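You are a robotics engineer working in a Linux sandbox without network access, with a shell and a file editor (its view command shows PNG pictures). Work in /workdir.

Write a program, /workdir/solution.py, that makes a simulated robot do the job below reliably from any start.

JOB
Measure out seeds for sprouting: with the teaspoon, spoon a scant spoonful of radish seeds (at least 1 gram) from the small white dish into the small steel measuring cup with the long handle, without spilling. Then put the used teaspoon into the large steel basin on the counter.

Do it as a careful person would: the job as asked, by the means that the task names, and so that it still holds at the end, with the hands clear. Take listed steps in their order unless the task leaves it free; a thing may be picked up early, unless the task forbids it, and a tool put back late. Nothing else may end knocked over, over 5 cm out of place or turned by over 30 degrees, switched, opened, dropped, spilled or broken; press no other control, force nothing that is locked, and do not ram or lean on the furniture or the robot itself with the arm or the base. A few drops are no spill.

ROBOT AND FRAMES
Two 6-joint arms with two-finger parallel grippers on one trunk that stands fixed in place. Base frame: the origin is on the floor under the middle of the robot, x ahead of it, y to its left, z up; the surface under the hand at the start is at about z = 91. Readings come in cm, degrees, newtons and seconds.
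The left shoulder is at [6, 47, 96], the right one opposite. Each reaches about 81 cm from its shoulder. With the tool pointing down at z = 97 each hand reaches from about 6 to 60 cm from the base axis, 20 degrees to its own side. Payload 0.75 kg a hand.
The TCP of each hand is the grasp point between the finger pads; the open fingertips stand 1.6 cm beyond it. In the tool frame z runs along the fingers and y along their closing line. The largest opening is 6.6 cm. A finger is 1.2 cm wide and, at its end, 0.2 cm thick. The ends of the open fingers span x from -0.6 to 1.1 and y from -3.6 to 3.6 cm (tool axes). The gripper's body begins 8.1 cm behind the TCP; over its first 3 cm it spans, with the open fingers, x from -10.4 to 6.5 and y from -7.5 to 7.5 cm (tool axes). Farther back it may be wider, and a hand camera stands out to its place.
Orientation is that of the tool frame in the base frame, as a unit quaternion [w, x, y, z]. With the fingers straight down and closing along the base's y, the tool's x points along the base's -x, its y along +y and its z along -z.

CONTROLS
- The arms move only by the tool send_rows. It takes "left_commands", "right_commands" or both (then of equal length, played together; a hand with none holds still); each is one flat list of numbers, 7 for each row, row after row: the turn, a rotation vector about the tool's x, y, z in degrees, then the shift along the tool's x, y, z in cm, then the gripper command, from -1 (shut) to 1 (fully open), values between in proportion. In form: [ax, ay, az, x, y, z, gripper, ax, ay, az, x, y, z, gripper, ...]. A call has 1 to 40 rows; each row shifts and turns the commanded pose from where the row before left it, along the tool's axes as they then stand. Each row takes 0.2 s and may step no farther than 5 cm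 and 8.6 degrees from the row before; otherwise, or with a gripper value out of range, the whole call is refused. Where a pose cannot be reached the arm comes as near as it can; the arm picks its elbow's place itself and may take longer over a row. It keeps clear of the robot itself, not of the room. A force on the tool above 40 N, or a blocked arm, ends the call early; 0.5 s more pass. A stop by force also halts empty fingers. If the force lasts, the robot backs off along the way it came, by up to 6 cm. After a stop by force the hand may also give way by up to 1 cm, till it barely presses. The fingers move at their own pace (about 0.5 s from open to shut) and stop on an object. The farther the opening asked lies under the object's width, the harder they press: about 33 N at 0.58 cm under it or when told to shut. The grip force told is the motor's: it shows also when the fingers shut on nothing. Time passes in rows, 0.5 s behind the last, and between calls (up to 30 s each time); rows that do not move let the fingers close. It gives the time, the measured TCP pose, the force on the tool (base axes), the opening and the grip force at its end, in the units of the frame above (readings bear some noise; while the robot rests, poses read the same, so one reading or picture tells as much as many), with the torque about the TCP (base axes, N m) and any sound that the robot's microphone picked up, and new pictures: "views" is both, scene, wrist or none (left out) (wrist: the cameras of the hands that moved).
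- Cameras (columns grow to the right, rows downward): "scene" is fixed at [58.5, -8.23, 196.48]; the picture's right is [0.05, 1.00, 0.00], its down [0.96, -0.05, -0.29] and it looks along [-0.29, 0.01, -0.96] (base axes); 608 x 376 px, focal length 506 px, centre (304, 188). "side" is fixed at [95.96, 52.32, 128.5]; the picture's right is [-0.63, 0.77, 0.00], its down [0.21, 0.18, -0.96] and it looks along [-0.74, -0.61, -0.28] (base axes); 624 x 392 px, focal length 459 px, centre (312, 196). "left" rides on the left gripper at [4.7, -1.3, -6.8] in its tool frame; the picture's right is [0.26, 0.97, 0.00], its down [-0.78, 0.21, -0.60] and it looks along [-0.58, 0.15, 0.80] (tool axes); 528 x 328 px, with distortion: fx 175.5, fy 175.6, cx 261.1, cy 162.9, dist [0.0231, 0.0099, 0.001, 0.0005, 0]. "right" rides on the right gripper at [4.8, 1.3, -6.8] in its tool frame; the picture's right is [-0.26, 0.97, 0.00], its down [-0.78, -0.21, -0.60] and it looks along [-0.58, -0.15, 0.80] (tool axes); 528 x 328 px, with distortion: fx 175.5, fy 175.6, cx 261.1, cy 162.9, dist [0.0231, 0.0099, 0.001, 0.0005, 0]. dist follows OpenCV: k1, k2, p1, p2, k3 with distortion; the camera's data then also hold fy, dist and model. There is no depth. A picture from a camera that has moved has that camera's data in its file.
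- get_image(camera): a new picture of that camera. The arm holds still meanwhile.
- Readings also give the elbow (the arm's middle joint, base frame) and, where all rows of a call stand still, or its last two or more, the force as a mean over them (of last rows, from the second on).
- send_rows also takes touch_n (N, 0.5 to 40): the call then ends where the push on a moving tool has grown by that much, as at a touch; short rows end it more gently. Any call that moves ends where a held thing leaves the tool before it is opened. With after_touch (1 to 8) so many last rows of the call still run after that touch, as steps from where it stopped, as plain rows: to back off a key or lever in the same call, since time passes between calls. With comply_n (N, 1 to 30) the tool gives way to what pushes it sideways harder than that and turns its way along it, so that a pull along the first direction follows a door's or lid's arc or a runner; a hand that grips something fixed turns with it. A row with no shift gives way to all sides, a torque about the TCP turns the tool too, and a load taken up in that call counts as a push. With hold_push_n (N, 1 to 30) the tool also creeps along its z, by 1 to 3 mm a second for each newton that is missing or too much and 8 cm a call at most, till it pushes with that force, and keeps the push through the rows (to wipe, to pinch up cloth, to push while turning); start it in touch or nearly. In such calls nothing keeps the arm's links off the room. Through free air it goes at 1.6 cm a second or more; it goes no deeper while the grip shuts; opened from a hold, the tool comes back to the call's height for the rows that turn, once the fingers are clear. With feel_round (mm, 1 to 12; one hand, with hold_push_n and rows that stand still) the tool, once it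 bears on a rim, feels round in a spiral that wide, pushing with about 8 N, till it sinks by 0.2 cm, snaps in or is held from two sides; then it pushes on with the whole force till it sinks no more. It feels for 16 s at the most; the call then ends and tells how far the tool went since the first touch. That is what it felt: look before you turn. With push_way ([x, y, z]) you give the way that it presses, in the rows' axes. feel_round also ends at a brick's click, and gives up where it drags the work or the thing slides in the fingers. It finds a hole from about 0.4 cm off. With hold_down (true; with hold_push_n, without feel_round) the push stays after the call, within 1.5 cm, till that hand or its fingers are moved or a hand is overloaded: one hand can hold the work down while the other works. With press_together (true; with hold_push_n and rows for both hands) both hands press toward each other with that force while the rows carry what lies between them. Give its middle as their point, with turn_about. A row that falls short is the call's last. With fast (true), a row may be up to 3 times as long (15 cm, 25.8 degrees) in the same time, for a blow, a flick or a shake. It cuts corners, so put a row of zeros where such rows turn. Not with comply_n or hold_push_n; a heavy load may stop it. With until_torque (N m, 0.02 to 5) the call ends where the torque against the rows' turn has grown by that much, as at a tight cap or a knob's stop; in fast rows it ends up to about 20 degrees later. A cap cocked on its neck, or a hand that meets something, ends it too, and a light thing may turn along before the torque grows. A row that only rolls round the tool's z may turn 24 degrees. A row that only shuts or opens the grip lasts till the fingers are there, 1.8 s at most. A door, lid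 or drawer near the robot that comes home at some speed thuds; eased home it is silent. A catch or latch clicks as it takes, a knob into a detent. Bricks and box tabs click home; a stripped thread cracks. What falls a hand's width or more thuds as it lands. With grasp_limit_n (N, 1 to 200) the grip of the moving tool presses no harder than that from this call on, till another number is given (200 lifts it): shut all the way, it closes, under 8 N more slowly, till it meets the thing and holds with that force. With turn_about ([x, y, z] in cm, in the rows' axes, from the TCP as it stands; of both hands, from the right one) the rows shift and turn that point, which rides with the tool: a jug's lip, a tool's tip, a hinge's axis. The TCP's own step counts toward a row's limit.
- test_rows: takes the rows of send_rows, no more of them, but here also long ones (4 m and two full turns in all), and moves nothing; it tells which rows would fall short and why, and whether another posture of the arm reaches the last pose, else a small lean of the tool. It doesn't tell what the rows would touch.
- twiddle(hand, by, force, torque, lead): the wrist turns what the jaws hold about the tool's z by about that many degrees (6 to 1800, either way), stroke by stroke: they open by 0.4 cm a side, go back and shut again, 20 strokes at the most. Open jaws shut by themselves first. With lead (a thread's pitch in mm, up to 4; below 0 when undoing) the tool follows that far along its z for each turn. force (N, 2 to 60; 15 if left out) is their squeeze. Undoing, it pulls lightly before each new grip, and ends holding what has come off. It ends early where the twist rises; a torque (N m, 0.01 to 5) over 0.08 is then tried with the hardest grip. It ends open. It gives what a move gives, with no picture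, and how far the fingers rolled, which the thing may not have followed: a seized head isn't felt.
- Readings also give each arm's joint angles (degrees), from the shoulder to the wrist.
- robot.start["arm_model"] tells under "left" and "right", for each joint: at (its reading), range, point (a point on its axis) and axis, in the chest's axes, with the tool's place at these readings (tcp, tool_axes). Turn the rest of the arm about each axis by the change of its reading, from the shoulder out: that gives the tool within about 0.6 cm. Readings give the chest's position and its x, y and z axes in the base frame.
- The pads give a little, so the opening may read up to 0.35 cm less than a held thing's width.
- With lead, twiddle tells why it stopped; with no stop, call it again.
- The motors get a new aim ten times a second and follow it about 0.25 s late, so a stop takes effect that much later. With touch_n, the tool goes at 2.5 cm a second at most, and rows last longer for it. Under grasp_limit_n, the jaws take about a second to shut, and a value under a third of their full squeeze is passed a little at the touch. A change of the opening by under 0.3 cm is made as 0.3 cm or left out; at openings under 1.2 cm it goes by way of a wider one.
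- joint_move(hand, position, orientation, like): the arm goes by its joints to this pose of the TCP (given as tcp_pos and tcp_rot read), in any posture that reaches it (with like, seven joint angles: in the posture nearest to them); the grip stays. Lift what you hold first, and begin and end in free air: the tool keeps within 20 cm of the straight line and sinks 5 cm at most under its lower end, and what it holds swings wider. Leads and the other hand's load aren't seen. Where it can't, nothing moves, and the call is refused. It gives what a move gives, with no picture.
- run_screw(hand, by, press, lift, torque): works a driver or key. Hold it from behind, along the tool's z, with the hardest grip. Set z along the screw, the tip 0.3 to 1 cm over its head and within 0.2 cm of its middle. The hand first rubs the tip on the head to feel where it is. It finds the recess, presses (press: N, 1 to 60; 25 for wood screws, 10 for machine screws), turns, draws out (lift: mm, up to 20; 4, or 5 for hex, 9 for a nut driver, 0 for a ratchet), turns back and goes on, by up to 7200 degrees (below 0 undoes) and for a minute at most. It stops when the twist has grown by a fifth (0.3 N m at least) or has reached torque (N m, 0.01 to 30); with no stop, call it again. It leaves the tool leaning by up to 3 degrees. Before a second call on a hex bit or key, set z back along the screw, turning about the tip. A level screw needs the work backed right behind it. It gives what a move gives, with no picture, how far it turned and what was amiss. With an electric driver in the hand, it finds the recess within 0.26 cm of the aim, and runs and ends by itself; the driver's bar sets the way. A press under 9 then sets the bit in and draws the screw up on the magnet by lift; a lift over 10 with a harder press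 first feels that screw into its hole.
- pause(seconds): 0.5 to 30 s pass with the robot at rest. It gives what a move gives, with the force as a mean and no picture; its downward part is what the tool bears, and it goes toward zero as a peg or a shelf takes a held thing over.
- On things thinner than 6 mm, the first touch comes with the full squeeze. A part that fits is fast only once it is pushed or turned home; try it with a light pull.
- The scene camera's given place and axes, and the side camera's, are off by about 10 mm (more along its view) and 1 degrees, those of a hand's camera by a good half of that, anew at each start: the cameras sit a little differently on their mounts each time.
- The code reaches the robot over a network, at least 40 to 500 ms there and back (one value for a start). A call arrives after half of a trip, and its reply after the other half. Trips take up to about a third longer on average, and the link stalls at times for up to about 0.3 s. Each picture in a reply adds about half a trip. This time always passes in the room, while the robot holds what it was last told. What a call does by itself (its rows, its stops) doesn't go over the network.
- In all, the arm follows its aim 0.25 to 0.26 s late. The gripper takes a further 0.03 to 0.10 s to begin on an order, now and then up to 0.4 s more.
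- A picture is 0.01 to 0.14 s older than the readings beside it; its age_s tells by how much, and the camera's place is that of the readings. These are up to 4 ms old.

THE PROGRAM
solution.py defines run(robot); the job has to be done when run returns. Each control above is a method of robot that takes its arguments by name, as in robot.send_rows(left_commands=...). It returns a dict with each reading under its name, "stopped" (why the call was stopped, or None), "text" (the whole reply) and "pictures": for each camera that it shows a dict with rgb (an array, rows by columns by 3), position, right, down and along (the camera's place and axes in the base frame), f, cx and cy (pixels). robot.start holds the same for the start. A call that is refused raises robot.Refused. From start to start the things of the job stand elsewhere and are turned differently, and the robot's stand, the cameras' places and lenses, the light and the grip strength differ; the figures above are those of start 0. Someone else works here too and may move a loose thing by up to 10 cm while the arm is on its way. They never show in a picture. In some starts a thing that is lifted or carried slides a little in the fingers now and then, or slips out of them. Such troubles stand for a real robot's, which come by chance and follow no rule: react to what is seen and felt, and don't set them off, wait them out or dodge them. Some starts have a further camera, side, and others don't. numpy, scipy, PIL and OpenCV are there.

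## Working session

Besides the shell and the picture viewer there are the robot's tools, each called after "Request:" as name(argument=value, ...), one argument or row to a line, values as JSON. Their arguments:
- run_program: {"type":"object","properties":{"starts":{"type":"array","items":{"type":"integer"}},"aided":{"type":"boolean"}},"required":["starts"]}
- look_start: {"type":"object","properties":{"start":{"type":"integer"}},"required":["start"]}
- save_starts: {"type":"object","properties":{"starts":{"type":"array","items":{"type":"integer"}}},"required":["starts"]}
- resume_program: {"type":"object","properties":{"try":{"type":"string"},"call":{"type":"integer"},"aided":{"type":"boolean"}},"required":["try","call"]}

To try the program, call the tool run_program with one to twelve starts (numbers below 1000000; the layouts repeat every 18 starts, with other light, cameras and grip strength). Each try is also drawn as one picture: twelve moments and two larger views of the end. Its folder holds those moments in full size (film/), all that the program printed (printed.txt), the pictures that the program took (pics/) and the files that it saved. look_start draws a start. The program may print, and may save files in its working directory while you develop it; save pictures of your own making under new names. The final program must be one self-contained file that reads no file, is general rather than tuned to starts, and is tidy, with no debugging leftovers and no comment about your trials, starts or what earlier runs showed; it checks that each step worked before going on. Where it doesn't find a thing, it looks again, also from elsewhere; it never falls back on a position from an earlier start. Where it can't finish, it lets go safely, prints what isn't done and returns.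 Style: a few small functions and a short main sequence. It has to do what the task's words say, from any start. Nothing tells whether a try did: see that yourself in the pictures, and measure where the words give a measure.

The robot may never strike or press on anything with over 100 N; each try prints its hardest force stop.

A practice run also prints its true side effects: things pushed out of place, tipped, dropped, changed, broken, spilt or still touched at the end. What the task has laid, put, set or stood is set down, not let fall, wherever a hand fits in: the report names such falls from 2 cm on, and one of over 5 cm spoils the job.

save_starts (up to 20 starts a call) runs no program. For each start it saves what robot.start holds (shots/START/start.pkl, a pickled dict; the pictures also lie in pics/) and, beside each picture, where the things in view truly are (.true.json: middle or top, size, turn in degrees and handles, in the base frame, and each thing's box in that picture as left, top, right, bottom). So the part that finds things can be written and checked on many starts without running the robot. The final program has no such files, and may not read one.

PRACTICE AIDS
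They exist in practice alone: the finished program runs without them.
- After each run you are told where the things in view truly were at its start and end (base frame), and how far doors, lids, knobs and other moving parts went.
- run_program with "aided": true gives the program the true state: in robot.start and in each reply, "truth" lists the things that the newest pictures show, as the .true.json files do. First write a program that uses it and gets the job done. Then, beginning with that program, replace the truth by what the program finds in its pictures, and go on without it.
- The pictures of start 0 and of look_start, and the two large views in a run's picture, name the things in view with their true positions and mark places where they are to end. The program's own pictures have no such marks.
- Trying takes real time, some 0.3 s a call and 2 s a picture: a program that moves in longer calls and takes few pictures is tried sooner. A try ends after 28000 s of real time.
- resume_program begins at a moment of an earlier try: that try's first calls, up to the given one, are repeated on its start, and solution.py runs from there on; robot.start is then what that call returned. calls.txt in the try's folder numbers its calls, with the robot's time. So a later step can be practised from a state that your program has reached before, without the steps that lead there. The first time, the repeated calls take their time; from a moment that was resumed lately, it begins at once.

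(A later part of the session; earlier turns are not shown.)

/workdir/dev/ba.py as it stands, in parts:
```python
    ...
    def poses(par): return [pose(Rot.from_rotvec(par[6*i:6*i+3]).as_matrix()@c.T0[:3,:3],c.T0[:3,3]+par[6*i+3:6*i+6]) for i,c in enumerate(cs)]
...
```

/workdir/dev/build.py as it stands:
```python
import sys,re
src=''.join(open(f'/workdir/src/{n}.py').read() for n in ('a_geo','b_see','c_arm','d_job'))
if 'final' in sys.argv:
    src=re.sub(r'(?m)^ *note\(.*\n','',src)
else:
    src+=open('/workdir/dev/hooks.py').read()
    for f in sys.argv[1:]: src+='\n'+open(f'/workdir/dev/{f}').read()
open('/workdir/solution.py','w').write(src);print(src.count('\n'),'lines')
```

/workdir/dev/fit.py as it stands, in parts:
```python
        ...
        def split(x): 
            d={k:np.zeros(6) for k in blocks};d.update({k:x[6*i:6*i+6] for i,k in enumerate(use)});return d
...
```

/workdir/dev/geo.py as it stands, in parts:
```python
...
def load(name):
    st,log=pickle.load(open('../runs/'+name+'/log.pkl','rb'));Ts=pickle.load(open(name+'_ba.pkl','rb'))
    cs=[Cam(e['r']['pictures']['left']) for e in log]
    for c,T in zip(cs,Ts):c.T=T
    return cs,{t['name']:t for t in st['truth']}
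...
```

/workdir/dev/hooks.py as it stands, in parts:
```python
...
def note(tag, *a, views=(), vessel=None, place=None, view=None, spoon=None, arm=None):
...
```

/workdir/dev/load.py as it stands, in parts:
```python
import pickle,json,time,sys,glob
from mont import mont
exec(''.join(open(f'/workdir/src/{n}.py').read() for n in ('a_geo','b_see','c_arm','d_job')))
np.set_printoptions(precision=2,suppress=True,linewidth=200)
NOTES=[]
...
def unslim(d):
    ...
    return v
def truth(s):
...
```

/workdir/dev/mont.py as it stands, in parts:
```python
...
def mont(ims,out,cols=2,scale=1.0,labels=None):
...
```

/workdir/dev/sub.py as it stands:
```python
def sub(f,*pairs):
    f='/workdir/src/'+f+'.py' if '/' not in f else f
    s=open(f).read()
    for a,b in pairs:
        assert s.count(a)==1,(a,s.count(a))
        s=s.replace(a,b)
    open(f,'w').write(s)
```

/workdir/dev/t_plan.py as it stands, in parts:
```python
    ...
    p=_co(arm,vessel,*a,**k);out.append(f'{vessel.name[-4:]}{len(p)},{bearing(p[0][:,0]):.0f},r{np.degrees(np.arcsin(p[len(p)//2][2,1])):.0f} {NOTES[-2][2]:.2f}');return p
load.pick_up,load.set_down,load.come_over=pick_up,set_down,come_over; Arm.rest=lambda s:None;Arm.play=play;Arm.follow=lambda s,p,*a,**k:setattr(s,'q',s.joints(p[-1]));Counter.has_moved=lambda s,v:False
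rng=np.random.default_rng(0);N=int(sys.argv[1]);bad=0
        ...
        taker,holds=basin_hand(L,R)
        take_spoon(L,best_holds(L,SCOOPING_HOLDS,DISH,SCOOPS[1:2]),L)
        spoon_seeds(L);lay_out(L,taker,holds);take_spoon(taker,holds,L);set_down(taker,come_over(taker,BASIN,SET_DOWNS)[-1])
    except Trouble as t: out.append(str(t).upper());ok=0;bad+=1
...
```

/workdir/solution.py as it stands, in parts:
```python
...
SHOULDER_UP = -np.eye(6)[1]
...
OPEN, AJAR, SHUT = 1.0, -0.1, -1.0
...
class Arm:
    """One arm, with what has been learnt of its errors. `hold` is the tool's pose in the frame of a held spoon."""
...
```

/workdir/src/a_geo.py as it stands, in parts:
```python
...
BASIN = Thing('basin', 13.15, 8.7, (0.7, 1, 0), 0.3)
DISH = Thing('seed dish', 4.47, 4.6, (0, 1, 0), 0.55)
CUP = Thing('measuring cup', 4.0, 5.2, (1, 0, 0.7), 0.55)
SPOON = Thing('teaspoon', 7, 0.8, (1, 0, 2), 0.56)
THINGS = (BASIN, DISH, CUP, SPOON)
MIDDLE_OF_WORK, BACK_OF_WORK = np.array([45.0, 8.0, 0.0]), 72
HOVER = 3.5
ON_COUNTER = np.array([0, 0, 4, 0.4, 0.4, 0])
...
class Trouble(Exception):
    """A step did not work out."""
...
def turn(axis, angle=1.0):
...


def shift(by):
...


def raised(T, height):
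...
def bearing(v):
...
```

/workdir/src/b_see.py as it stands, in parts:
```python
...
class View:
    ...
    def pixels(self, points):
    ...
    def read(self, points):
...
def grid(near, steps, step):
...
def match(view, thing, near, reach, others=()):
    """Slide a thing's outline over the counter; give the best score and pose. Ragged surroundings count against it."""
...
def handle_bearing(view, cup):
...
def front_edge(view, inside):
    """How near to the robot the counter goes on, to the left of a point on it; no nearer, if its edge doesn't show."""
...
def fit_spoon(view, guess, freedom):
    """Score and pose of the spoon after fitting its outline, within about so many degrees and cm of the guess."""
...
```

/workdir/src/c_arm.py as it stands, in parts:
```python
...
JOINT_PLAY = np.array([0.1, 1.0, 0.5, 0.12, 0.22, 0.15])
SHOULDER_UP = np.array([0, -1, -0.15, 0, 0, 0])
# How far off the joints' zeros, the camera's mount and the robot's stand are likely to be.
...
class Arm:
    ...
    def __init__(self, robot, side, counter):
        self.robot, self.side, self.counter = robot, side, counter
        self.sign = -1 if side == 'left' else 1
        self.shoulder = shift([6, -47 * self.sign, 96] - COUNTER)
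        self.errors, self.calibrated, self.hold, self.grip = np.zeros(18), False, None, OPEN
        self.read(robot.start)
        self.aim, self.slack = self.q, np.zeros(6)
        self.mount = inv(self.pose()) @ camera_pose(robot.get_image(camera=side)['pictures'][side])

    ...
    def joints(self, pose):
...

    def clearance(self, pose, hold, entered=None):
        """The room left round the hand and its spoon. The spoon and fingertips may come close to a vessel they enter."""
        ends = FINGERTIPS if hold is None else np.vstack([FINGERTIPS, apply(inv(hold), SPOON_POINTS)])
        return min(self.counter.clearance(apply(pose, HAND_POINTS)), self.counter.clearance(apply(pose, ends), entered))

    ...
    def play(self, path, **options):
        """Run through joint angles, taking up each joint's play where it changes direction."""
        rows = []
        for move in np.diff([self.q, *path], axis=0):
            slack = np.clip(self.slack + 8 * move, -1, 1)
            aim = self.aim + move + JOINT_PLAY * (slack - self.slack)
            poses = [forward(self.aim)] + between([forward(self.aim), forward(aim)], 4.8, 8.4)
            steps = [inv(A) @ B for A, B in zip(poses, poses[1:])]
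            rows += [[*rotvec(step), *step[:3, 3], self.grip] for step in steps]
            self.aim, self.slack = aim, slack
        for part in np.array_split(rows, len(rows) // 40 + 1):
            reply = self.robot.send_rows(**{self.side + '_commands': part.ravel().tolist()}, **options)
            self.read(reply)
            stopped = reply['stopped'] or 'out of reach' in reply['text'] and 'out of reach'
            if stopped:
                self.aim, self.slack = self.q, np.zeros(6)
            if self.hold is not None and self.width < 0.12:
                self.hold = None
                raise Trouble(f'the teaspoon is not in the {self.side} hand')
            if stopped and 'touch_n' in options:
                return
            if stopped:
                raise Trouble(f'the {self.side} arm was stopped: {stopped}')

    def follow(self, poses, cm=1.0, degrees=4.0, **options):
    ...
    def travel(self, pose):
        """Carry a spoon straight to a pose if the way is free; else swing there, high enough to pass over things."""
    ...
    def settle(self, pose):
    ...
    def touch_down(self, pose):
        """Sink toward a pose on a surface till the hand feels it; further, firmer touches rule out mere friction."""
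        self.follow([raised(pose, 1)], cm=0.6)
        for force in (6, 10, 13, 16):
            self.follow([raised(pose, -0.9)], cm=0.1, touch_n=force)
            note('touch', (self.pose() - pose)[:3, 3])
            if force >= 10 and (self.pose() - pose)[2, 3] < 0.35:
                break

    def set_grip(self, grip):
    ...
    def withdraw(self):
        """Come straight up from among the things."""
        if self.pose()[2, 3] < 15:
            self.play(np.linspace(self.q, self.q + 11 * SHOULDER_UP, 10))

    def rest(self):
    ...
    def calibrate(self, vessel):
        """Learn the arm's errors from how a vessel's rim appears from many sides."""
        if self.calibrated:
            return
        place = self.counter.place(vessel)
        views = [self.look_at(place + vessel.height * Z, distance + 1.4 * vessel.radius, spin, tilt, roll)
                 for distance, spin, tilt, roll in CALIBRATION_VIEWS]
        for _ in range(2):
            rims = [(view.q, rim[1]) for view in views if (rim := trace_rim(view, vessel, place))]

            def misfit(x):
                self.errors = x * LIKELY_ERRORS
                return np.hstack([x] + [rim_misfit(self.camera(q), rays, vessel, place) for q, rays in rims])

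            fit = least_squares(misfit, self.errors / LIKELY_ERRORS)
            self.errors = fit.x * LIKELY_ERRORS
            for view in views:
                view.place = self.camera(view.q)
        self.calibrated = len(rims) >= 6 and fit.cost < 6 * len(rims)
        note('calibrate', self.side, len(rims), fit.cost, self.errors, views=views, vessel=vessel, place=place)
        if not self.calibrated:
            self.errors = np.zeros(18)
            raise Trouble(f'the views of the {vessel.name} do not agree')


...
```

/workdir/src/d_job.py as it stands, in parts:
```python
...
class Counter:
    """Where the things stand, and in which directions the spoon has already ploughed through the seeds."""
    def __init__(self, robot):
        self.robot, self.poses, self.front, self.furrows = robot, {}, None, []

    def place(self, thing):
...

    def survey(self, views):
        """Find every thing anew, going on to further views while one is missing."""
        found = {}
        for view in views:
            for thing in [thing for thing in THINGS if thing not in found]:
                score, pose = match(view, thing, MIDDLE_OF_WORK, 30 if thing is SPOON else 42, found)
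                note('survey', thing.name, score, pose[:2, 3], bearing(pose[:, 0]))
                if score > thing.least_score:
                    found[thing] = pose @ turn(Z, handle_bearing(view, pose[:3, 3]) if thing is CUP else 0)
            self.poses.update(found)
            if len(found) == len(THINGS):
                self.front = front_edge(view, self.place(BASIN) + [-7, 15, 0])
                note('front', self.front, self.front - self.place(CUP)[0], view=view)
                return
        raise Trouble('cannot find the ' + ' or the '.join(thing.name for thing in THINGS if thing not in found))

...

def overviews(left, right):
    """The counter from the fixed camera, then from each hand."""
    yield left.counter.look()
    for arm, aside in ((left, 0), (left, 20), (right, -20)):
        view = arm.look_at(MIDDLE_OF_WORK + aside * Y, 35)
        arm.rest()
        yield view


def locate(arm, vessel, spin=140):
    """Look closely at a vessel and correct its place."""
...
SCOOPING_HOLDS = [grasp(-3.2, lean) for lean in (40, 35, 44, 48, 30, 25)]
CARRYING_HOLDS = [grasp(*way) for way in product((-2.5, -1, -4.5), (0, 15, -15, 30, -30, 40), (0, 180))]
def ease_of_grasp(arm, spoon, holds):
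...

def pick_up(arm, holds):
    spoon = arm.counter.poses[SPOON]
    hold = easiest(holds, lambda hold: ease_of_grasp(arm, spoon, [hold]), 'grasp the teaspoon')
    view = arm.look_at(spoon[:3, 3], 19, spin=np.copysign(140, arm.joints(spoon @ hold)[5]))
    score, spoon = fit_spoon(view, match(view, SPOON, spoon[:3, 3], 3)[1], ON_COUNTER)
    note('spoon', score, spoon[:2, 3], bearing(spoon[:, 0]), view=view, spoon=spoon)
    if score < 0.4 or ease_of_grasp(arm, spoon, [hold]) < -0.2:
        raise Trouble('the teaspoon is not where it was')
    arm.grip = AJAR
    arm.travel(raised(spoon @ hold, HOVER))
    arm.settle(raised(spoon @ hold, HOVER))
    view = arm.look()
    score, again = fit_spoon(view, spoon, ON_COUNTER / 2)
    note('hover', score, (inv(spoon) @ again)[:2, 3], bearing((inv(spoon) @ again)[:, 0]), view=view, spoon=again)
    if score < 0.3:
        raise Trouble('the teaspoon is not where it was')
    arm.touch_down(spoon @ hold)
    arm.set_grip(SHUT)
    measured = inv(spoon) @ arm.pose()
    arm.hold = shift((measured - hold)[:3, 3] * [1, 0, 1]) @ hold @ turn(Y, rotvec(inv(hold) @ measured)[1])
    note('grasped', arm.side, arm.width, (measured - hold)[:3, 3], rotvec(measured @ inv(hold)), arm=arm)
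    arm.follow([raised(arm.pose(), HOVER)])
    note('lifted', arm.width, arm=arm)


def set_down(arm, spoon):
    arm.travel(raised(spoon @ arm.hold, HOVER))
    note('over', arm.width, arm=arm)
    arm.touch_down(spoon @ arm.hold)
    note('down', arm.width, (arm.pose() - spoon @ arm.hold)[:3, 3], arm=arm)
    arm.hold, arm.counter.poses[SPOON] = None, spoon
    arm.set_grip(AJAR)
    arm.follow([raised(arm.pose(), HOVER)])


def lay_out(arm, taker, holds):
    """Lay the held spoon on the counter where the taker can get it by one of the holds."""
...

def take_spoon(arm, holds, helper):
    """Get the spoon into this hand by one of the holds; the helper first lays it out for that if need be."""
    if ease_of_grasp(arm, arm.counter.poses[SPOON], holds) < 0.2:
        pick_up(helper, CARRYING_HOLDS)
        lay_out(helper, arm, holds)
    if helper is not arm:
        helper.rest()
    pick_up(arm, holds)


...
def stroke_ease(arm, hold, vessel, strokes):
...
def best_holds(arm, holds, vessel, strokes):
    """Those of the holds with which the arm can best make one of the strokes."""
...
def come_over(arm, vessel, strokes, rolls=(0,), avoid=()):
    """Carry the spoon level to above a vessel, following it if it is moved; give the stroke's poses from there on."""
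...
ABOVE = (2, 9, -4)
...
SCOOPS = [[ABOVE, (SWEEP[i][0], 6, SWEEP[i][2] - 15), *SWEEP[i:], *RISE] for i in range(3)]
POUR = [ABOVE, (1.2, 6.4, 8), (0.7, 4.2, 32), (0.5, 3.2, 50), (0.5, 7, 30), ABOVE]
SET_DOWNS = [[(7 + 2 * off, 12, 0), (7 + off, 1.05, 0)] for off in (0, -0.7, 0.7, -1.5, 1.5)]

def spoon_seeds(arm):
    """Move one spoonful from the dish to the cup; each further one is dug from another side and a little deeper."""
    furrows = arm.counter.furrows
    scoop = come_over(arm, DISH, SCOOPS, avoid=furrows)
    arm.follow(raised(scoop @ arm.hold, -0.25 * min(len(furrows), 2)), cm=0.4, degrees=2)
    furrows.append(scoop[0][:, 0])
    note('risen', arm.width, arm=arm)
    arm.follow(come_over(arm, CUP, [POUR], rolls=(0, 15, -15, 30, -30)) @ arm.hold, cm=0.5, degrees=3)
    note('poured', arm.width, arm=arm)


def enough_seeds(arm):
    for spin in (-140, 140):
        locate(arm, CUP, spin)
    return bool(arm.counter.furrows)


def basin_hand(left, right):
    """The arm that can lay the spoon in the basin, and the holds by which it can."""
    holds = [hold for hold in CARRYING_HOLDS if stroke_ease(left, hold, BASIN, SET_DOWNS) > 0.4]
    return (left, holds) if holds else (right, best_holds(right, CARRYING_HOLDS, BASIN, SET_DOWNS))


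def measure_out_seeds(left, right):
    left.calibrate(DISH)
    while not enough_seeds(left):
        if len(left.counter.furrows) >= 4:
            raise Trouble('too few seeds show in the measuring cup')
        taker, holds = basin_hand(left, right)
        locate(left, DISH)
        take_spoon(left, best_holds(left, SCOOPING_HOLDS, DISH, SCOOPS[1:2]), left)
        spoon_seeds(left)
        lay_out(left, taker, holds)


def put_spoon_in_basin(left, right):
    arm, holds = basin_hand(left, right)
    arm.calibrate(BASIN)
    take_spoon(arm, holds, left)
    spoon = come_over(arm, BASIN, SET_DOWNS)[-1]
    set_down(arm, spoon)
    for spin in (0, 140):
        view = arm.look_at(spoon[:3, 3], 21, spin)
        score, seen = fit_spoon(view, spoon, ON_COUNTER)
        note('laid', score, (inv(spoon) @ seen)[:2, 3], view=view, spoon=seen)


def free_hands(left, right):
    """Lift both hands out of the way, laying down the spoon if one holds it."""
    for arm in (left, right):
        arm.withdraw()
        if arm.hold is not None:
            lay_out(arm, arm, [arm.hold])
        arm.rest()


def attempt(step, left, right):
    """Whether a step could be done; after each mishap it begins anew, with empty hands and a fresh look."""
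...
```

```bash
cd /workdir && for r in runs/031* runs/034*; do echo "== $r"; grep -E ' (spoon|hover|grasped) ' $r/notes.txt | sed -e 's/TRUE.*//; s/  */ /g; s/ F[0-9]*$//' | awk '{ if ($3=="spoon") printf "\n  S%s ",$4; else if ($3=="hover") {$1="";$2="";$3=""; printf "%s",$0} else printf " -> %s %s",$4,$5}' | tr '\n' '|' ; echo; done
```

```text
== runs/031_start0
|  S0.82    0.79 [ 0.07 -0.02] 1.17 -> left 0.7|  S0.78    0.57 [0.15 0.05] 1.0 -> right 0.57
== runs/031_start14
|  S0.79    0.71 [-0.02 -0.1 ] 0.83 -> left 0.83|  S0.8 
== runs/031_start17
|  S0.78    0.72 [0.12 0.03] 0.67 -> left 0.68|  S0.77    0.7 [0.1 0.05] 0.86 -> left 0.65|  S0.76    0.56 [-0.05 -0.05] 1.69 -> left 0.74|  S0.85    0.14 [-0.09 -0.03] -1.06|  S0.88    0.66 [0.01 0. ] 0.08 -> left 0.59|  S0.85    0.56 [ 0.16 -0.04] -0.21 -> left 0.58|  S0.84    0.6 [-0.01 0.02] 0.34 -> left 0.59
== runs/031_start2
|  S0.77    0.58 [-0.05 -0.05] 0.95 -> left 0.0|  S0.76    0.61 [-0.14 0.01] 0.23 -> left 0.81|  S0.74    0.56 [ 0.08 -0.09] 1.47 -> left 0.81|  S0.8    0.67 [0.12 0.07] 0.23 -> left 0.7|  S0.74    0.66 [0.05 0.05] -0.46 -> left 0.7|  S0.65    0.56 [0.11 0.16] 1.77
== runs/031_start3
|  S0.81    0.48 [0.2 0.1] -0.11 -> left 0.8|  S0.76    0.42 [-0.07 -0.07] 1.6 -> left 0.8|  S0.84    0.57 [0.06 0.02] 0.25 -> left 0.68|  S0.78    0.54 [0.17 0.01] -0.57|  S0.75    0.55 [0.17 0.07] -2.12|  S0.74    0.55 [0.16 0.16] -0.23|  S0.72    0.56 [0.21 0.17] -0.77|  S0.74    0.59 [-0.24 0.18] -0.14|  S0.74    0.56 [0.27 0.07] -1.89
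== runs/031_start4
|  S0.83    0.12 [-0.18 0.32] 1.63|  S0.74    0.71 [0.11 0.07] -0.01 -> left 0.8|  S0.73    0.6 [-0.12 -0.04] -0.5 -> right 0.61
== runs/031_start5
|  S0.81    0.68 [-0.03 0.06] -0.27 -> left 0.62|  S0.78    0.53 [0.08 0.01] 0.61 -> left 0.8|  S0.76 |  S0.79    0.66 [-0.13 0.04] -1.19 -> right 0.52
== runs/031_start7
|  S0.81    0.52 [ 0.01 -0.1 ] 2.12 -> left 0.81|  S0.79    0.77 [ 0.14 -0.09] 0.26 -> left 0.72|  S0.69    0.51 [0.34 0.04] 0.4 -> right 0.62|  S0.67 |  S0.82    0.77 [ 0.07 -0.05] 0.5 -> left 0.65|  S0.84    0.77 [ 0.12 -0.03] 0.96 -> left 0.66|  S0.84    0.76 [ 0.13 -0.06] 0.39 -> left 0.66|  S0.51    0.42 [ 0.18 -0.17] -2.87 -> right 0.0
== runs/034_start2
|  S0.77    0.14 [ 0. -0.1] 1.0|  S0.78    0.66 [0.01 0.03] -0.18 -> left 0.81|  S0.73    0.58 [0. 0.12] 0.44 -> left 0.65|  S0.79    0.71 [0.08 0.11] 0.08 -> left 0.42|  S0.79    0.66 [0.17 0.09] 1.03 -> left 0.81|  S0.72    0.59 [0.2 0.09] 1.24 -> left 0.65|  S0.8    0.72 [0.18 0.08] -0.21 -> left 0.44|  S0.69    0.68 [0.15 0.06] 0.93 -> left 0.81|  S0.74    0.59 [0.14 0.07] -0.12 -> left 0.65|  S0.79    0.71 [0.12 0.05] 0.06 -> left 0.29|  S0.76    0.62 [ 0.17 -0.07] -0.26 -> left 0.81|  S0.72    0.63 [ 0.2 -0.01] -0.15 -> left 0.65|  S0.8    0.71 [0.12 0.06] 0.02 -> left 0.42
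== runs/034_start7
|  S0.79    0.67 [0.08 0.03] 0.27 -> left 0.45|  S0.83    0.6 [0.21 0.03] 0.5 -> left 0.81|  S0.73    0.54 [-0.05 0.02] 0.68 -> left 0.66|  S0.82    0.71 [0.18 0.03] -0.05 -> left 0.43|  S0.83    0.59 [0.23 0.04] 1.2 -> left 0.81|  S0.75    0.59 [0.37 0.07] 1.44 -> left 0.65|  S0.82    0.69 [0.11 0.03] 0.06 -> left 0.29|  S0.77    0.57 [0.31 0.11] 1.35 -> left 0.83|  S0.74    0.59 [0.29 0.05] 2.13 -> left 0.66|  S0.83    0.72 [0.1 0.01] 0.19 -> left 0.43|  S0.78    0.61 [0.15 0.03] 0.89 -> left 0.81|  S0.75    0.55 [0.16 0.12] 1.66 -> left 0.65|  S0.82    0.7 [0.18 0.03] -0.4 -> left 0.44
```

```bash
cd /workdir/dev && cat > t_laid.py <<'E'
from load import *
ims=[];lab=[]
for r in sys.argv[1:]:
  for f in sorted(glob.glob(f'../runs/{r}/log.pkl')):
    L=pickle.load(open(f,'rb'))
    B=[e for e in L if e['tag']=='survey' and e['a'][0]=='basin'][0]['a'][2];B=np.r_[B,0]
    if not any(e['tag']=='laid' for e in L): continue
    for e in L:
        if e['tag']=='end':
            v=unslim(e['view']);s,p=match(v,SPOON,MIDDLE_OF_WORK,30);s2,p2=match(v,SPOON,B,5)
            print(f.split('/')[2],'scene',round(s,2),p[:2,3]-B[:2],round(s2,2),p2[:2,3]-B[:2]);u=v.pixels(B).astype(int)
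            ims.append(cv2.resize(v.picture['rgb'][u[1]-82:u[1]+82,u[0]-132:u[0]+132,::-1],(528,328)));lab.append('')
        if e['tag']=='laid':
            v=unslim(e['view']);s,p=match(v,SPOON,B,5);print('   laid',round(s,2),p[:2,3]-B[:2],round(fit_spoon(v,p,ON_COUNTER)[0],2));ims.append(v.picture['rgb'][...,::-1]);lab.append('')
        if e['tag']=='calibrate' and e['a'][0]=='right':
            o=[]
            for d in e['views']:
                v=unslim(d);s,p=match(v,SPOON,B,5);o.append((round(float(s),2),round(float(fit_spoon(v,p,ON_COUNTER)[0]),2)))
            print('   empty',*o)
mont(ims,'../pics/m.png',3,1,lab)
E
python3 t_laid.py '031*'
```

```text
   empty (0.2, 0.29) (0.17, 0.12) (0.27, 0.19) (0.25, 0.27) (0.23, 0.24) (0.2, 0.17) (0.17, 0.17) (0.14, 0.12) (0.19, 0.29) (0.28, 0.3)
   laid 0.48 [0.4 0. ] 0.59
   laid 0.48 [ 0.8 -0.4] 0.52
031_start0 scene 0.51 [17.2 45.4] 0.47 [ 0.6 -0.4]
   empty (0.25, 0.34) (0.16, 0.14) (0.24, 0.19) (0.22, 0.25) (0.25, 0.28) (0.19, 0.17) (0.17, 0.17) (0.14, 0.12) (0.17, 0.17) (0.27, 0.29)
   laid 0.51 [ 0.8 -1. ] 0.52
   laid 0.43 [ 0.  -0.6] 0.48
031_start4 scene 0.47 [3.6 9.6] 0.46 [-1.   0.4]
   empty (0.22, 0.23) (0.16, 0.13) (0.26, 0.16) (0.2, 0.23) (0.27, 0.23) (0.18, 0.17) (0.17, 0.13) (0.15, 0.1) (0.19, 0.28) (0.28, 0.3)
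   laid 0.52 [-0.2  0. ] 0.71
   laid 0.49 [ 0.  -0.2] 0.51
031_start5 scene 0.48 [-7.   8.6] 0.45 [-3.8  2.6]
```

View /workdir/pics/m.png

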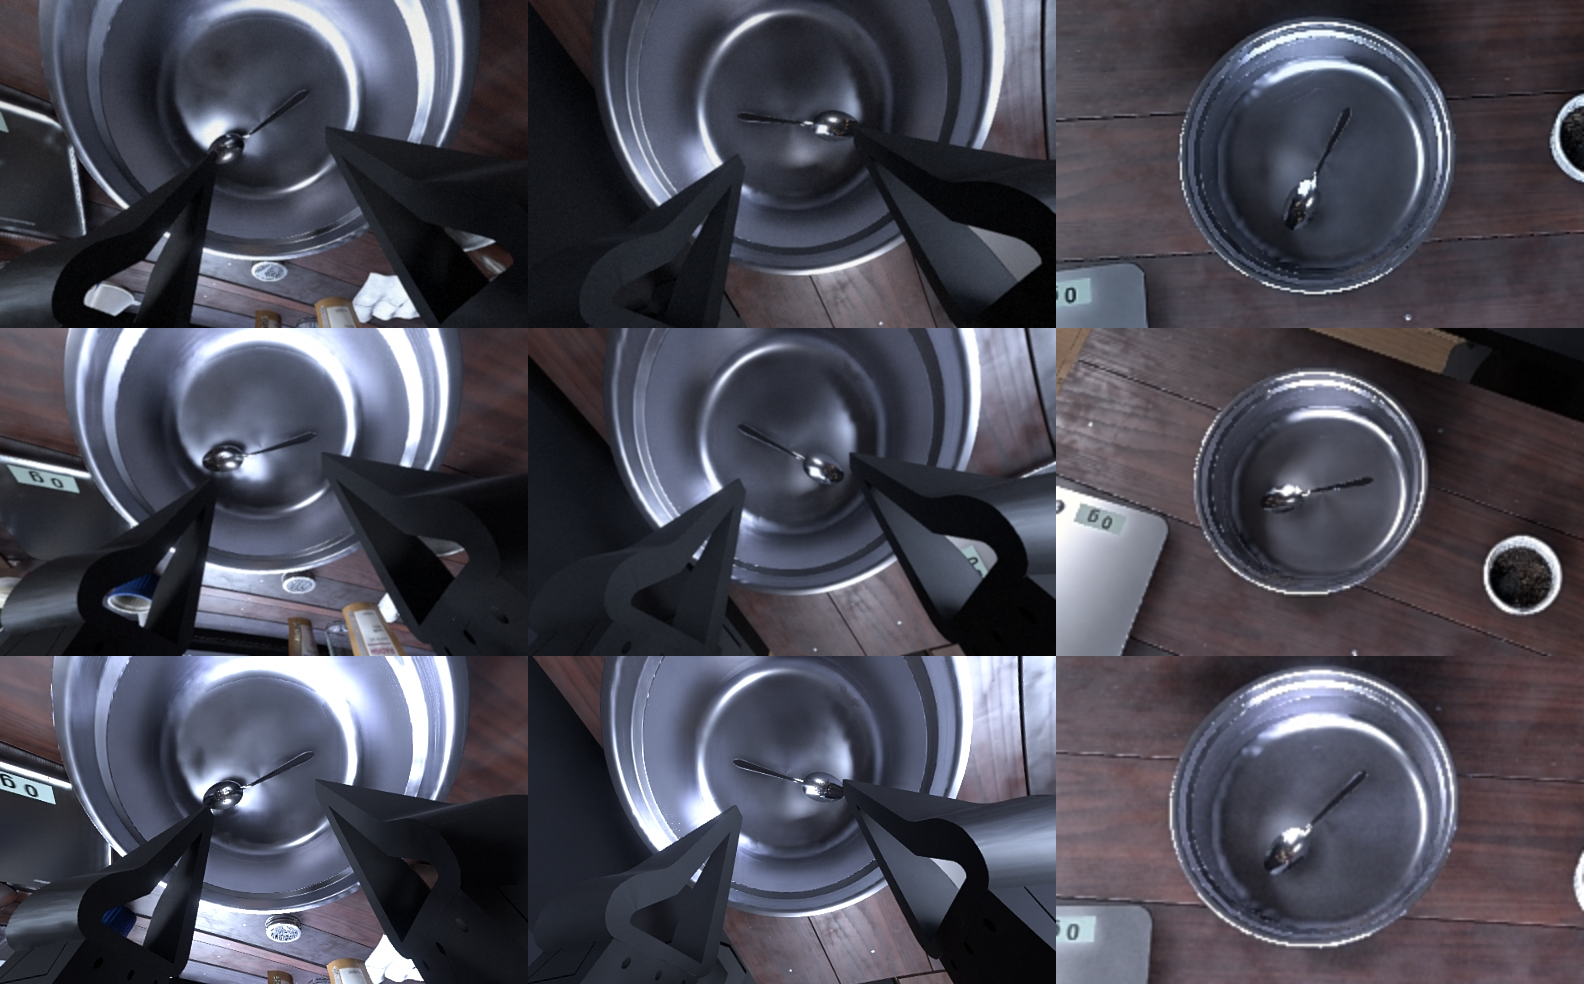

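```bash
cd /workdir/dev && cat > t_laid2.py <<'E'
import load
from load import *
def ridge(view,B):
    P=view.read(grid(B+0.7*Z,60,0.15))[1]
    return P
D=[]
for f in sorted(glob.glob(f'../runs/031*/log.pkl')):
    L=pickle.load(open(f,'rb'))
    B=[e for e in L if e['tag']=='survey' and e['a'][0]=='basin'][0]['a'][2];B=np.r_[B,0]
    for e in L:
        if e['tag']=='laid': D.append((1,unslim(e['view']),B))
        if e['tag']=='calibrate' and e['a'][0]=='right': D+=[(0,unslim(e['views'][i]),B) for i in (5,7)]
        if e['tag']=='end': D.append((2+any(e['tag']=='laid' for e in L),unslim(e['view']),B))
for look in ((1,0,2),(0,-3,0),(0,-6,0),(0,-4,2),(0,-3,3),(0,-2,4)):
    S=load.SPOON=SPOON._replace(look=look);o=[[],[],[],[]]
    for k,v,B in D:
        s,p=match(v,S,B,4);o[k].append((s,fit_spoon(v,p,ON_COUNTER)[0]))
    print(look,'wrist empty max',np.max(o[0],0),'laid min',np.min(o[1],0),'| scene',np.max(o[2],0),np.min(o[3],0))
E
python3 t_laid2.py
```

```text
(1, 0, 2) wrist empty max [0.2  0.19] laid min [0.43 0.48] | scene [0.17 0.16] [0.45 0.37]
(0, -3, 0) wrist empty max [0.21 0.15] laid min [0.28 0.37] | scene [0.15 0.13] [0.25 0.27]
(0, -6, 0) wrist empty max [0.31 0.24] laid min [0.32 0.46] | scene [0.25 0.2 ] [0.24 0.37]
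(0, -4, 2) wrist empty max [0.38 0.26] laid min [0.42 0.51] | scene [0.3 0.2] [0.34 0.43]
(0, -3, 3) wrist empty max [0.43 0.27] laid min [0.6  0.56] | scene [0.33 0.23] [0.49 0.56]
(0, -2, 4) wrist empty max [0.39 0.28] laid min [0.61 0.67] | scene [0.31 0.24] [0.55 0.67]
```

```bash
cd /workdir && cp -r src src_v2 && cd dev && cat > ed1.py <<'E'
from sub import sub
sub('a_geo',("THINGS = (BASIN, DISH, CUP, SPOON)\n",""))
sub('c_arm',
("SHOULDER_UP = np.array([0, -1, -0.15, 0, 0, 0])","SHOULDER_UP = np.array([0, -1, -0.25, 0, 0, 0])"),
("""    def clearance(self, pose, hold, entered=None):""",
'''    def above(self, pose, height=HOVER):
        """A pose swung up by about this height; shoulder and elbow turn the same way, so their friction cancels."""
        return self.pose(self.joints(pose) + SHOULDER_UP * 50 * height / norm((pose - self.shoulder)[:3, 3]))

    def clearance(self, pose, hold, entered=None):'''),
("""            if self.hold is not None and self.width < 0.12:
""","""            if self.hold is not None and (self.width < 0.12 or 'left the tool' in reply['text']):
"""),
("""        self.follow([raised(pose, 1)], cm=0.6)
""","""        self.follow([self.above(pose, 1)], cm=0.6)
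"""),
("self.follow([raised(pose, -0.9)], cm=0.1, touch_n=force)","self.follow([self.above(pose, -0.9)], cm=0.1, touch_n=force)"),
("""            self.play(np.linspace(self.q, self.q + 11 * SHOULDER_UP, 10))""","""            self.follow([self.above(self.pose(), 10)])"""),
("""        self.calibrated = len(rims) >= 6 and fit.cost < 6 * len(rims)
""","""        self.rest()
        self.calibrated = len(rims) >= 6 and fit.cost < 6 * len(rims) and not self.counter.has_moved(vessel)
"""),
)
s=open('/workdir/src/d_job.py').read()
a,b=s.index("    def survey(self, views):"),s.index("def overviews")
s=s[:a]+'''    def find(self, things, views):
        """Find these things anew, going on to further views while one is missing."""
        for thing in things:
            self.poses.pop(thing, None)
        for view in views:
            for thing in [thing for thing in things if thing not in self.poses]:
                score, pose = match(view, thing, MIDDLE_OF_WORK, 30 if thing is SPOON else 42, self.poses)
                note('survey', thing.name, score, pose[:2, 3], bearing(pose[:, 0]))
                if score > thing.least_score:
                    self.sighted[thing] = pose[:3, 3]
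                    self.poses[thing] = pose @ turn(Z, handle_bearing(view, pose[:3, 3]) if thing is CUP else 0)
                    if thing is BASIN:
                        self.front = front_edge(view, pose[:3, 3] + [-7, 15, 0])
                        note('front', self.front, view=view)
            if set(things) <= set(self.poses):
                return
        raise Trouble('cannot find the ' + ' or the '.join(thing.name for thing in things if thing not in self.poses))

    def has_moved(self, vessel):
        """Whether the fixed camera now sees a vessel elsewhere; if so, its place follows."""
        view = self.look()
        score, pose = match(view, vessel, self.sighted[vessel], 12, self.poses)
        way = pose[:3, 3] - self.sighted[vessel]
        note('moved?', vessel.name, score, way, view=view, place=self.place(vessel))
        if norm(way) < 0.9:
            return False
        if score < vessel.least_score:
            raise Trouble(f'the {vessel.name} is not where it was')
        self.sighted[vessel], self.poses[vessel] = pose[:3, 3], shift(way) @ self.poses[vessel]
        return True


'''+s[b:]
a=s.index("def enough_seeds")
s=s[:a]+'''def basin_hand(left, right):
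    """The arm that can lay the spoon in the basin, and the holds by which it can."""
    holds = [hold for hold in CARRYING_HOLDS if stroke_ease(left, hold, BASIN, SET_DOWNS) > 0.4]
    return (left, holds) if holds else (right, best_holds(right, CARRYING_HOLDS, BASIN, SET_DOWNS))


def seeds_in_cup(left, right):
    """A gram of seeds still lies scattered; where they hide a good patch of the cup's floor, there are more."""
    view, floor = locate(left, CUP), grid(0.3 * Z, 31, 0.1)
    light = np.exp(view.read(floor + left.counter.place(CUP))[1] / 1.5) - 40
    light = cv2.GaussianBlur(light, (0, 0), 1.5)[norm(floor, axis=-1) < 3.1]
    note('seeds', 0.01 * np.sum(light < 0.4 * np.nanmedian(light)), np.isnan(light).sum())
    return 0.01 * np.sum(light < 0.4 * np.nanmedian(light)) > 1.8


def measure_out_seeds(left, right):
    if len(left.counter.furrows) >= 4:
        raise Trouble('too few seeds show in the measuring cup')
    taker, holds = basin_hand(left, right)
    locate(left, DISH)
    take_spoon(left, best_holds(left, SCOOPING_HOLDS, DISH, SCOOPS[1:2]), left, right)
    spoon_seeds(left)
    lay_out(left, taker, holds)


def spoon_in_basin(left, right):
    view = left.counter.look()
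    score = match(view, SPOON, left.counter.place(BASIN), 4)[0]
    note('laid?', score, view=view)
    return score > 0.32


def put_spoon_in_basin(left, right):
    arm, holds = basin_hand(left, right)
    take_spoon(arm, holds, left, right)
    set_down(arm, come_over(arm, BASIN, SET_DOWNS)[-1])


def free_hands(left, right):
    """Lift both hands out of the way, laying down the spoon if one holds it."""
    for arm in (left, right):
        if arm.hold is not None:
            arm.withdraw()
            lay_out(arm, arm, [arm.hold])
        arm.withdraw()
        arm.rest()


def achieve(goal, step, left, right):
    """Repeat a step until its goal shows as reached; each try begins with empty hands and a fresh look."""
    for _ in range(14):
        try:
            free_hands(left, right)
            left.counter.find([BASIN, DISH, CUP], overviews(left, right))
            right.calibrate(BASIN)
            left.calibrate(DISH)
            if goal(left, right):
                return True
            step(left, right)
        except Trouble as trouble:
            print(f'Setback: {trouble}.')
            note('TROUBLE', str(trouble), left.width, right.width)
    return False


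def run(robot):
    counter = Counter(robot)
    arms = Arm(robot, 'left', counter), Arm(robot, 'right', counter)
    if not achieve(seeds_in_cup, measure_out_seeds, *arms):
        print('Not done: the seeds are not measured out, and the teaspoon is not in the basin.')
    elif not achieve(spoon_in_basin, put_spoon_in_basin, *arms):
        print('Not done: the teaspoon is not in the basin.')
    with suppress(Trouble):
        free_hands(*arms)
'''
open('/workdir/src/d_job.py','w').write(s)
sub('d_job',
("self.robot, self.poses, self.front, self.furrows = robot, {}, None, []","self.robot, self.poses, self.sighted, self.front, self.furrows = robot, {}, {}, None, []"),
('''def pick_up(arm, holds):''','''def check_spoon(arm, spoon):
    view = arm.look()
    score, seen = fit_spoon(view, spoon, ON_COUNTER / 2)
    note('hover', score, (inv(spoon) @ seen)[:2, 3], bearing((inv(spoon) @ seen)[:, 0]), view=view, spoon=seen)
    if score < 0.25 or norm(seen - spoon) > 0.8:
        raise Trouble('the teaspoon is not where it was')


def pick_up(arm, holds):'''),
('''    arm.travel(raised(spoon @ hold, HOVER))
    arm.settle(raised(spoon @ hold, HOVER))
    view = arm.look()
    score, again = fit_spoon(view, spoon, ON_COUNTER / 2)
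    note('hover', score, (inv(spoon) @ again)[:2, 3], bearing((inv(spoon) @ again)[:, 0]), view=view, spoon=again)
    if score < 0.3:
        raise Trouble('the teaspoon is not where it was')
    arm.touch_down(spoon @ hold)
''','''    arm.travel(arm.above(spoon @ hold))
    arm.settle(arm.above(spoon @ hold))
    check_spoon(arm, spoon)
    arm.touch_down(spoon @ hold)
    check_spoon(arm, spoon)
'''),
('''    measured = inv(spoon) @ arm.pose()
''','''    measured, width = inv(spoon) @ arm.pose(), arm.width
'''),
('''    arm.follow([raised(arm.pose(), HOVER)])
    note('lifted', arm.width, arm=arm)
''','''    arm.follow([arm.above(arm.pose())])
    note('lifted', arm.width, arm=arm)
    if abs(arm.width - width) > 0.055:
        set_down(arm, spoon)
        raise Trouble('the teaspoon turned in the fingers')
'''),
("    arm.travel(raised(spoon @ arm.hold, HOVER))\n","    arm.travel(arm.above(spoon @ arm.hold))\n"),
('''    arm.set_grip(AJAR)
    arm.follow([raised(arm.pose(), HOVER)])''','''    arm.set_grip(AJAR)
    arm.follow([arm.above(arm.pose())])'''),
('''def take_spoon(arm, holds, helper):
    """Get the spoon into this hand by one of the holds; the helper first lays it out for that if need be."""
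    if ease_of_grasp(arm, arm.counter.poses[SPOON], holds) < 0.2:
        pick_up(helper, CARRYING_HOLDS)
        lay_out(helper, arm, holds)
    if helper is not arm:
        helper.rest()
''','''def take_spoon(arm, holds, *arms):
    """Get the spoon into this hand by one of the holds; if it lies badly for that, either arm first lays it out."""
    arm.counter.find([SPOON], overviews(*arms))
    spoon = arm.counter.poses[SPOON]
    if ease_of_grasp(arm, spoon, holds) < 0.2:
        helper = max(arms, key=lambda helper: ease_of_grasp(helper, spoon, CARRYING_HOLDS))
        pick_up(helper, CARRYING_HOLDS)
        lay_out(helper, arm, holds)
        helper.rest()
'''),
("POUR = [ABOVE, (1.2, 6.4, 8), (0.7, 4.2, 32), (0.5, 3.2, 50), (0.5, 7, 30), ABOVE]","POUR = [ABOVE, (0.8, 6.6, 6), (0.2, 4.4, 30), (-0.2, 3.3, 50), (0, 7, 30), ABOVE]"),
)
E
python3 ed1.py && grep -h 'lifted' ../runs/03[14]*/notes.txt | sed 's/  */ /g' | cut -c1-150 | head -70
```

```text
15 97.3 lifted 0.7 TRUE [30.1, 8.6, 94.9] 59.0 0 EST [28.19 9.05 94.87] 60 2 F7
40 250.3 lifted 0.57 TRUE [30.3, 12.6, 94.9] -104.0 1 EST [28.5 13.53 94.82] -104 0 F33
15 102.8 lifted 0.83 TRUE [42.2, 13.2, 94.9] -89.0 1 EST [41.35 12.65 94.87] -88 1 F10
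31 141.2 lifted 0.77 TRUE [48.7, 11.8, 93.6] -7.0 22 EST [49.48 12.91 94.77] -7 1 F13
41 173.2 lifted 0.74 TRUE [44.0, 15.4, 95.0] -45.0 1 EST [44.49 16.51 94.99] -45 0 F10
91 313.2 lifted 0.56 TRUE [45.5, 18.4, 94.6] -90.0 4 EST [45.95 19.2 94.57] -89 2 F8
101 340.6 lifted 0.58 TRUE [42.3, 18.3, 94.5] -90.0 2 EST [42.68 19.43 94.44] -91 2 F9
29 144.4 lifted 0.81 TRUE [36.6, 8.7, 95.0] -42.0 0 EST [37.74 7.79 94.96] -42 0 F10
44 199.7 lifted 0.81 TRUE [41.0, 18.4, 94.9] -36.0 0 EST [42.09 17.6 94.9 ] -36 0 F11
73 335.6 lifted 0.7 TRUE [41.2, 24.3, 94.8] -89.0 1 EST [42.62 23.36 94.84] -90 1 F10
85 373.4 lifted 0.7 TRUE [40.0, 22.9, 94.8] -90.0 1 EST [41.38 21.98 94.75] -91 2 F9
15 105.7 lifted 0.76 TRUE [42.0, 1.7, 93.3] -32.0 19 EST [41.64 -0.1 94.69] -32 1 F10
30 168.7 lifted 0.8 TRUE [43.3, 9.8, 94.9] -36.0 1 EST [42.71 8.36 94.82] -36 0 F10
59 325.8 lifted 0.68 TRUE [42.8, 26.2, 94.9] -89.0 0 EST [42.41 24.74 94.9 ] -91 1 F9
28 147.7 lifted 0.8 TRUE [39.0, -1.7, 94.6] -59.0 0 EST [39.2 -2.7 94.62] -60 1 F9
53 300.3 lifted 0.61 TRUE [37.1, 9.5, 94.7] -102.0 0 EST [37.45 8.71 94.68] -103 0 F36
16 84.8 lifted 0.62 TRUE [42.5, 6.7, 95.1] -177.0 1 EST [43.36 5.54 95.05] -178 0 F31
26 117.6 lifted 0.8 TRUE [42.8, 6.7, 94.8] -30.0 0 EST [43.54 5.76 94.82] -30 1 F9
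57 286.3 lifted 0.52 TRUE [30.7, 12.6, 94.8] -104.0 3 EST [32.42 11.2 94.41] -106 0 F37
15 96.6 lifted 0.81 TRUE [39.1, 16.1, 95.0] -36.0 1 EST [37.66 14.28 94.89] -38 1 F10
39 241.9 lifted 0.72 TRUE [34.3, 12.1, 94.8] -89.0 0 EST [32.79 10.33 94.74] -91 1 F8
70 335.4 lifted 0.65 TRUE [34.1, 12.8, 94.8] -103.0 1 EST [32.68 10.98 94.73] -104 1 F9
95 408.4 lifted 0.66 TRUE [34.7, 14.2, 94.8] -106.0 0 EST [33.26 12.47 94.78] -107 1 F10
20 91.6 lifted 0.81 F9
31 145.5 lifted 0.65 F11
41 198.7 lifted 0.42 F9
52 250.8 lifted 0.81 F10
63 304.1 lifted 0.62 F11
73 357.1 lifted 0.44 F9
84 392.4 lifted 0.81 F10
95 448.5 lifted 0.65 F11
106 480.7 lifted 0.29 F9
117 534.0 lifted 0.81 F11
128 588.3 lifted 0.65 F10
139 619.7 lifted 0.29 F9
12 68.1 lifted 0.45 F9
23 125.4 lifted 0.81 F11
44 215.2 lifted 0.43 F9
55 272.1 lifted 0.81 F9
66 329.9 lifted 0.65 F11
76 387.3 lifted 0.29 F10
87 443.3 lifted 0.83 F11
98 499.7 lifted 0.65 F11
108 557.1 lifted 0.43 F10
119 612.7 lifted 0.81 F10
130 669.3 lifted 0.65 F11
140 725.9 lifted 0.42 F10
```

```bash
cd /workdir/dev && cat > ed2.py <<'E'
from sub import sub
sub('d_job',("> 0.055","> 0.035"),
("(0.8, 6.6, 6), (0.2, 4.4, 30)","(0.8, 7, 6), (0.2, 4.7, 30)"),
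('''def spoon_seeds(arm):
    """Move one spoonful from the dish to the cup; each further one is dug from another side and a little deeper."""
    furrows = arm.counter.furrows
    scoop = come_over(arm, DISH, SCOOPS, avoid=furrows)
    arm.follow(raised(scoop @ arm.hold, -0.25 * min(len(furrows), 2)), cm=0.4, degrees=2)
    furrows.append(scoop[0][:, 0])
    note('risen', arm.width, arm=arm)
    arm.follow(come_over(arm, CUP, [POUR], rolls=(0, 15, -15, 30, -30)) @ arm.hold, cm=0.5, degrees=3)
    note('poured', arm.width, arm=arm)
''','''def scoop(arm):
    """Fill the spoon from the dish; each further spoonful is dug from another side and a little deeper."""
    furrows = arm.counter.furrows
    path = come_over(arm, DISH, SCOOPS, avoid=furrows)
    arm.loaded = True
    arm.follow(raised(path @ arm.hold, -0.25 * min(len(furrows), 2)), cm=0.4, degrees=2)
    furrows.append(path[0][:, 0])
    note('risen', arm.width, arm=arm)


def tip_out(arm, vessel):
    arm.follow(come_over(arm, vessel, [POUR], rolls=(0, 15, -15, 30, -30)) @ arm.hold, cm=0.5, degrees=3)
    arm.loaded = False
    note('poured', arm.width, arm=arm)
'''),
("    spoon_seeds(left)\n","    scoop(left)\n    tip_out(left, CUP)\n"),
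('''    """Lift both hands out of the way, laying down the spoon if one holds it."""
    for arm in (left, right):
        if arm.hold is not None:
            arm.withdraw()
            lay_out(arm, arm, [arm.hold])
        arm.withdraw()
        arm.rest()
''','''    """Lift both hands out of the way; a held spoon is laid down, after its seeds have gone back into the dish."""
    for arm in (left, right):
        arm.withdraw()
        if arm.loaded:
            with suppress(Trouble):
                tip_out(arm, DISH)
        if arm.hold is not None:
            lay_out(arm, arm, [arm.hold])
        arm.rest()
'''))
sub('c_arm',("self.errors, self.calibrated, self.hold, self.grip = np.zeros(18), False, None, OPEN","self.errors, self.calibrated = np.zeros(18), False\n        self.hold, self.loaded, self.grip = None, False, OPEN"),
("                self.hold = None\n","                self.hold, self.loaded = None, False\n"))
sub('/workdir/dev/t_plan.py',("SCOOPS[1:2]),L)","SCOOPS[1:2]),L,R)"),("spoon_seeds(L);","scoop(L);tip_out(L,CUP);"),("take_spoon(taker,holds,L)","take_spoon(taker,holds,L,R)"),("Counter.has_moved=lambda s,v:False","Counter.has_moved=lambda s,v:False;Counter.find=lambda *a:None"))
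E
python3 ed2.py; time python3 t_plan.py 18; cd ..; python3 dev/build.py
```

```text
0 lpick(-3.2,30) | [tilt16 cl3.6] | dish12,-42 1.65 |  cup6,-24 2.00 | lay[32. 13.],-105 | rpick(-2.5,40f) | [tilt10 cl2.6] | asin2,-50 1.55 | lay[ 44. -14.],-50 6.59 5s
1 lpick(-3.2,35) | dish11,-44 1.92 |  cup6,-18 2.00 | lay[32. 13.],-105 | rpick(-2.5,40f) | [tilt10 cl2.6] | asin2,-48 1.55 | lay[ 44. -12.],-48 6.59 6s
2 lpick(-3.2,30) | dish12,11 1.03 |  cup6,-17 2.00 | lay[37. 10.],-105 | rpick(-2.5,40f) | [tilt10 cl2.6] | asin2,-72 1.34 | lay[ 49. -12.],-72 6.59 5s
3 lpick(-3.2,40) | dish11,-44 1.52 |  cup6,-22 1.54 | lay[37. 10.],-105 | rpick(-2.5,40f) | [tilt20 cl2.6] | asin2,-66 1.55 | lay[ 49. -17.],-66 6.59 5s
4 lpick(-2.5,0) | lay[37.  6.],-90 | lpick(-3.2,48) | dish11,-61 1.92 |  cup6,-32 1.05 | lay[38. 10.],-120 | rpick(-2.5,40f) | [tilt10 cl2.6] | asin2,-66 1.55 | lay[ 49. -17.],-66 6.59 5s
5 lpick(-1.0,40f) 0.04 | [tilt20 cl1.0] | lay[36. 13.],-105 | lpick(-3.2,35) | dish12,-35 1.43 |  cup6,-18 2.00 | lay[32. 13.],-105 | rpick(-2.5,40f) | [tilt10 cl2.6] | asin2,-48 1.55 | lay[ 44. -12.],-48 6.59 7s
6 lpick(-3.2,44) | dish11,-64 2.00 |  cup6,-34 1.78 | lay[32. 13.],-105 | rpick(-2.5,40f) | [tilt20 cl2.6] | asin2,-33 1.48 | lay[ 43. -18.],-33 6.59 6s
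7 lpick(-3.2,30) | dish11,-26 1.86 |  cup6,-11 2.00 | lay[34. 10.],-90 0.60 | rpick(-4.5,40f) 0.60 | [tilt10 cl3.1] | asin2,-117 1.04 | lay[51. -6.],-117 6.59 5s
8 lpick(-3.2,25) 0.60 | dish12,-0 1.04 |  cup6,-24 1.83 | lay[32. 13.],-105 | rpick(-2.5,40f) | [tilt19 cl2.6] | asin2,-3 1.05 | lay[ 35. -15.],-3 6.59 6s
9 lpick(-3.2,25) 0.93 | dish12,-35 1.88 |  cup6,-18 2.00 | lay[32. 13.],-105 | rpick(-2.5,40f) | [tilt10 cl2.6] | asin2,-48 1.55 | lay[ 44. -12.],-48 6.59 5s
10 lpick(-2.5,0) 0.40 | lay[43.  8.],-30 | lpick(-3.2,35) | dish12,-29 1.74 |  cup6,-11 2.00 | lay[35.  8.],-90 0.70 | rpick(-4.5,40f) 0.70 | [tilt10 cl1.9] | asin2,-47 1.66 | lay[ 43. -12.],-47 6.59 8s
11 lpick(-3.2,40) | dish11,-52 1.57 |  cup6,-18 1.77 | lay[32. 13.],-105 | rpick(-2.5,40f) | [tilt16 cl2.6] | asin2,-12 1.55 | lay[ 35. -14.],-12 6.59 7s
12 lpick(-2.5,0) | lay[38. 10.],0 | lpick(-3.2,40) | [tilt14 cl3.1] | dish12,-43 1.38 |  cup6,-18 1.77 | lay[32. 13.],-105 | rpick(-2.5,40f) | [tilt10 cl2.6] | asin2,-46 1.55 | lay[ 42. -11.],-46 6.59 6s
13 lpick(-2.5,0) | lay[35.  8.],-105 | lpick(-3.2,35) | dish12,-38 1.12 |  cup6,-18 2.00 | lay[32. 13.],-105 | rpick(-2.5,40f) | [tilt10 cl2.6] | asin2,-48 1.55 | lay[ 44. -12.],-48 6.59 6s
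14 lpick(-3.2,48) | dish10,-53 2.00 |  cup6,-35 2.00 | lay[39.  7.],-90 0.50 | rpick(-4.5,40f) 0.50 | [tilt10 cl1.9] | asin2,-61 1.93 | lay[ 46. -14.],-61 6.59 6s
15 lpick(-3.2,48) | dish11,-67 1.96 |  cup6,-34 1.34 | lay[32. 13.],-105 | rpick(-2.5,40f) | [tilt21 cl2.6] | asin2,-9 1.55 | lay[ 36. -20.],-9 6.59 6s
16 lpick(-3.2,30) | dish11,-41 2.00 |  cup6,-18 2.00 | lay[32. 13.],-105 | rpick(-2.5,40f) | [tilt16 cl2.6] | asin2,-15 1.55 | lay[ 36. -16.],-15 6.59 6s
17 lpick(-2.5,0) 0.40 | lay[43. 16.],-60 | lpick(-3.2,40) | dish12,-39 1.25 |  cup6,-11 1.58 | lay[40. 24.],-105 | lpick(-2.5,40f) | [tilt20 cl4.0] | asin2,123 0.93 | lay[41. -6.],123 6.59 3s
0 of 18
839 lines
real	1m42.745s
user	1m40.692s
sys	0m0.147s
```

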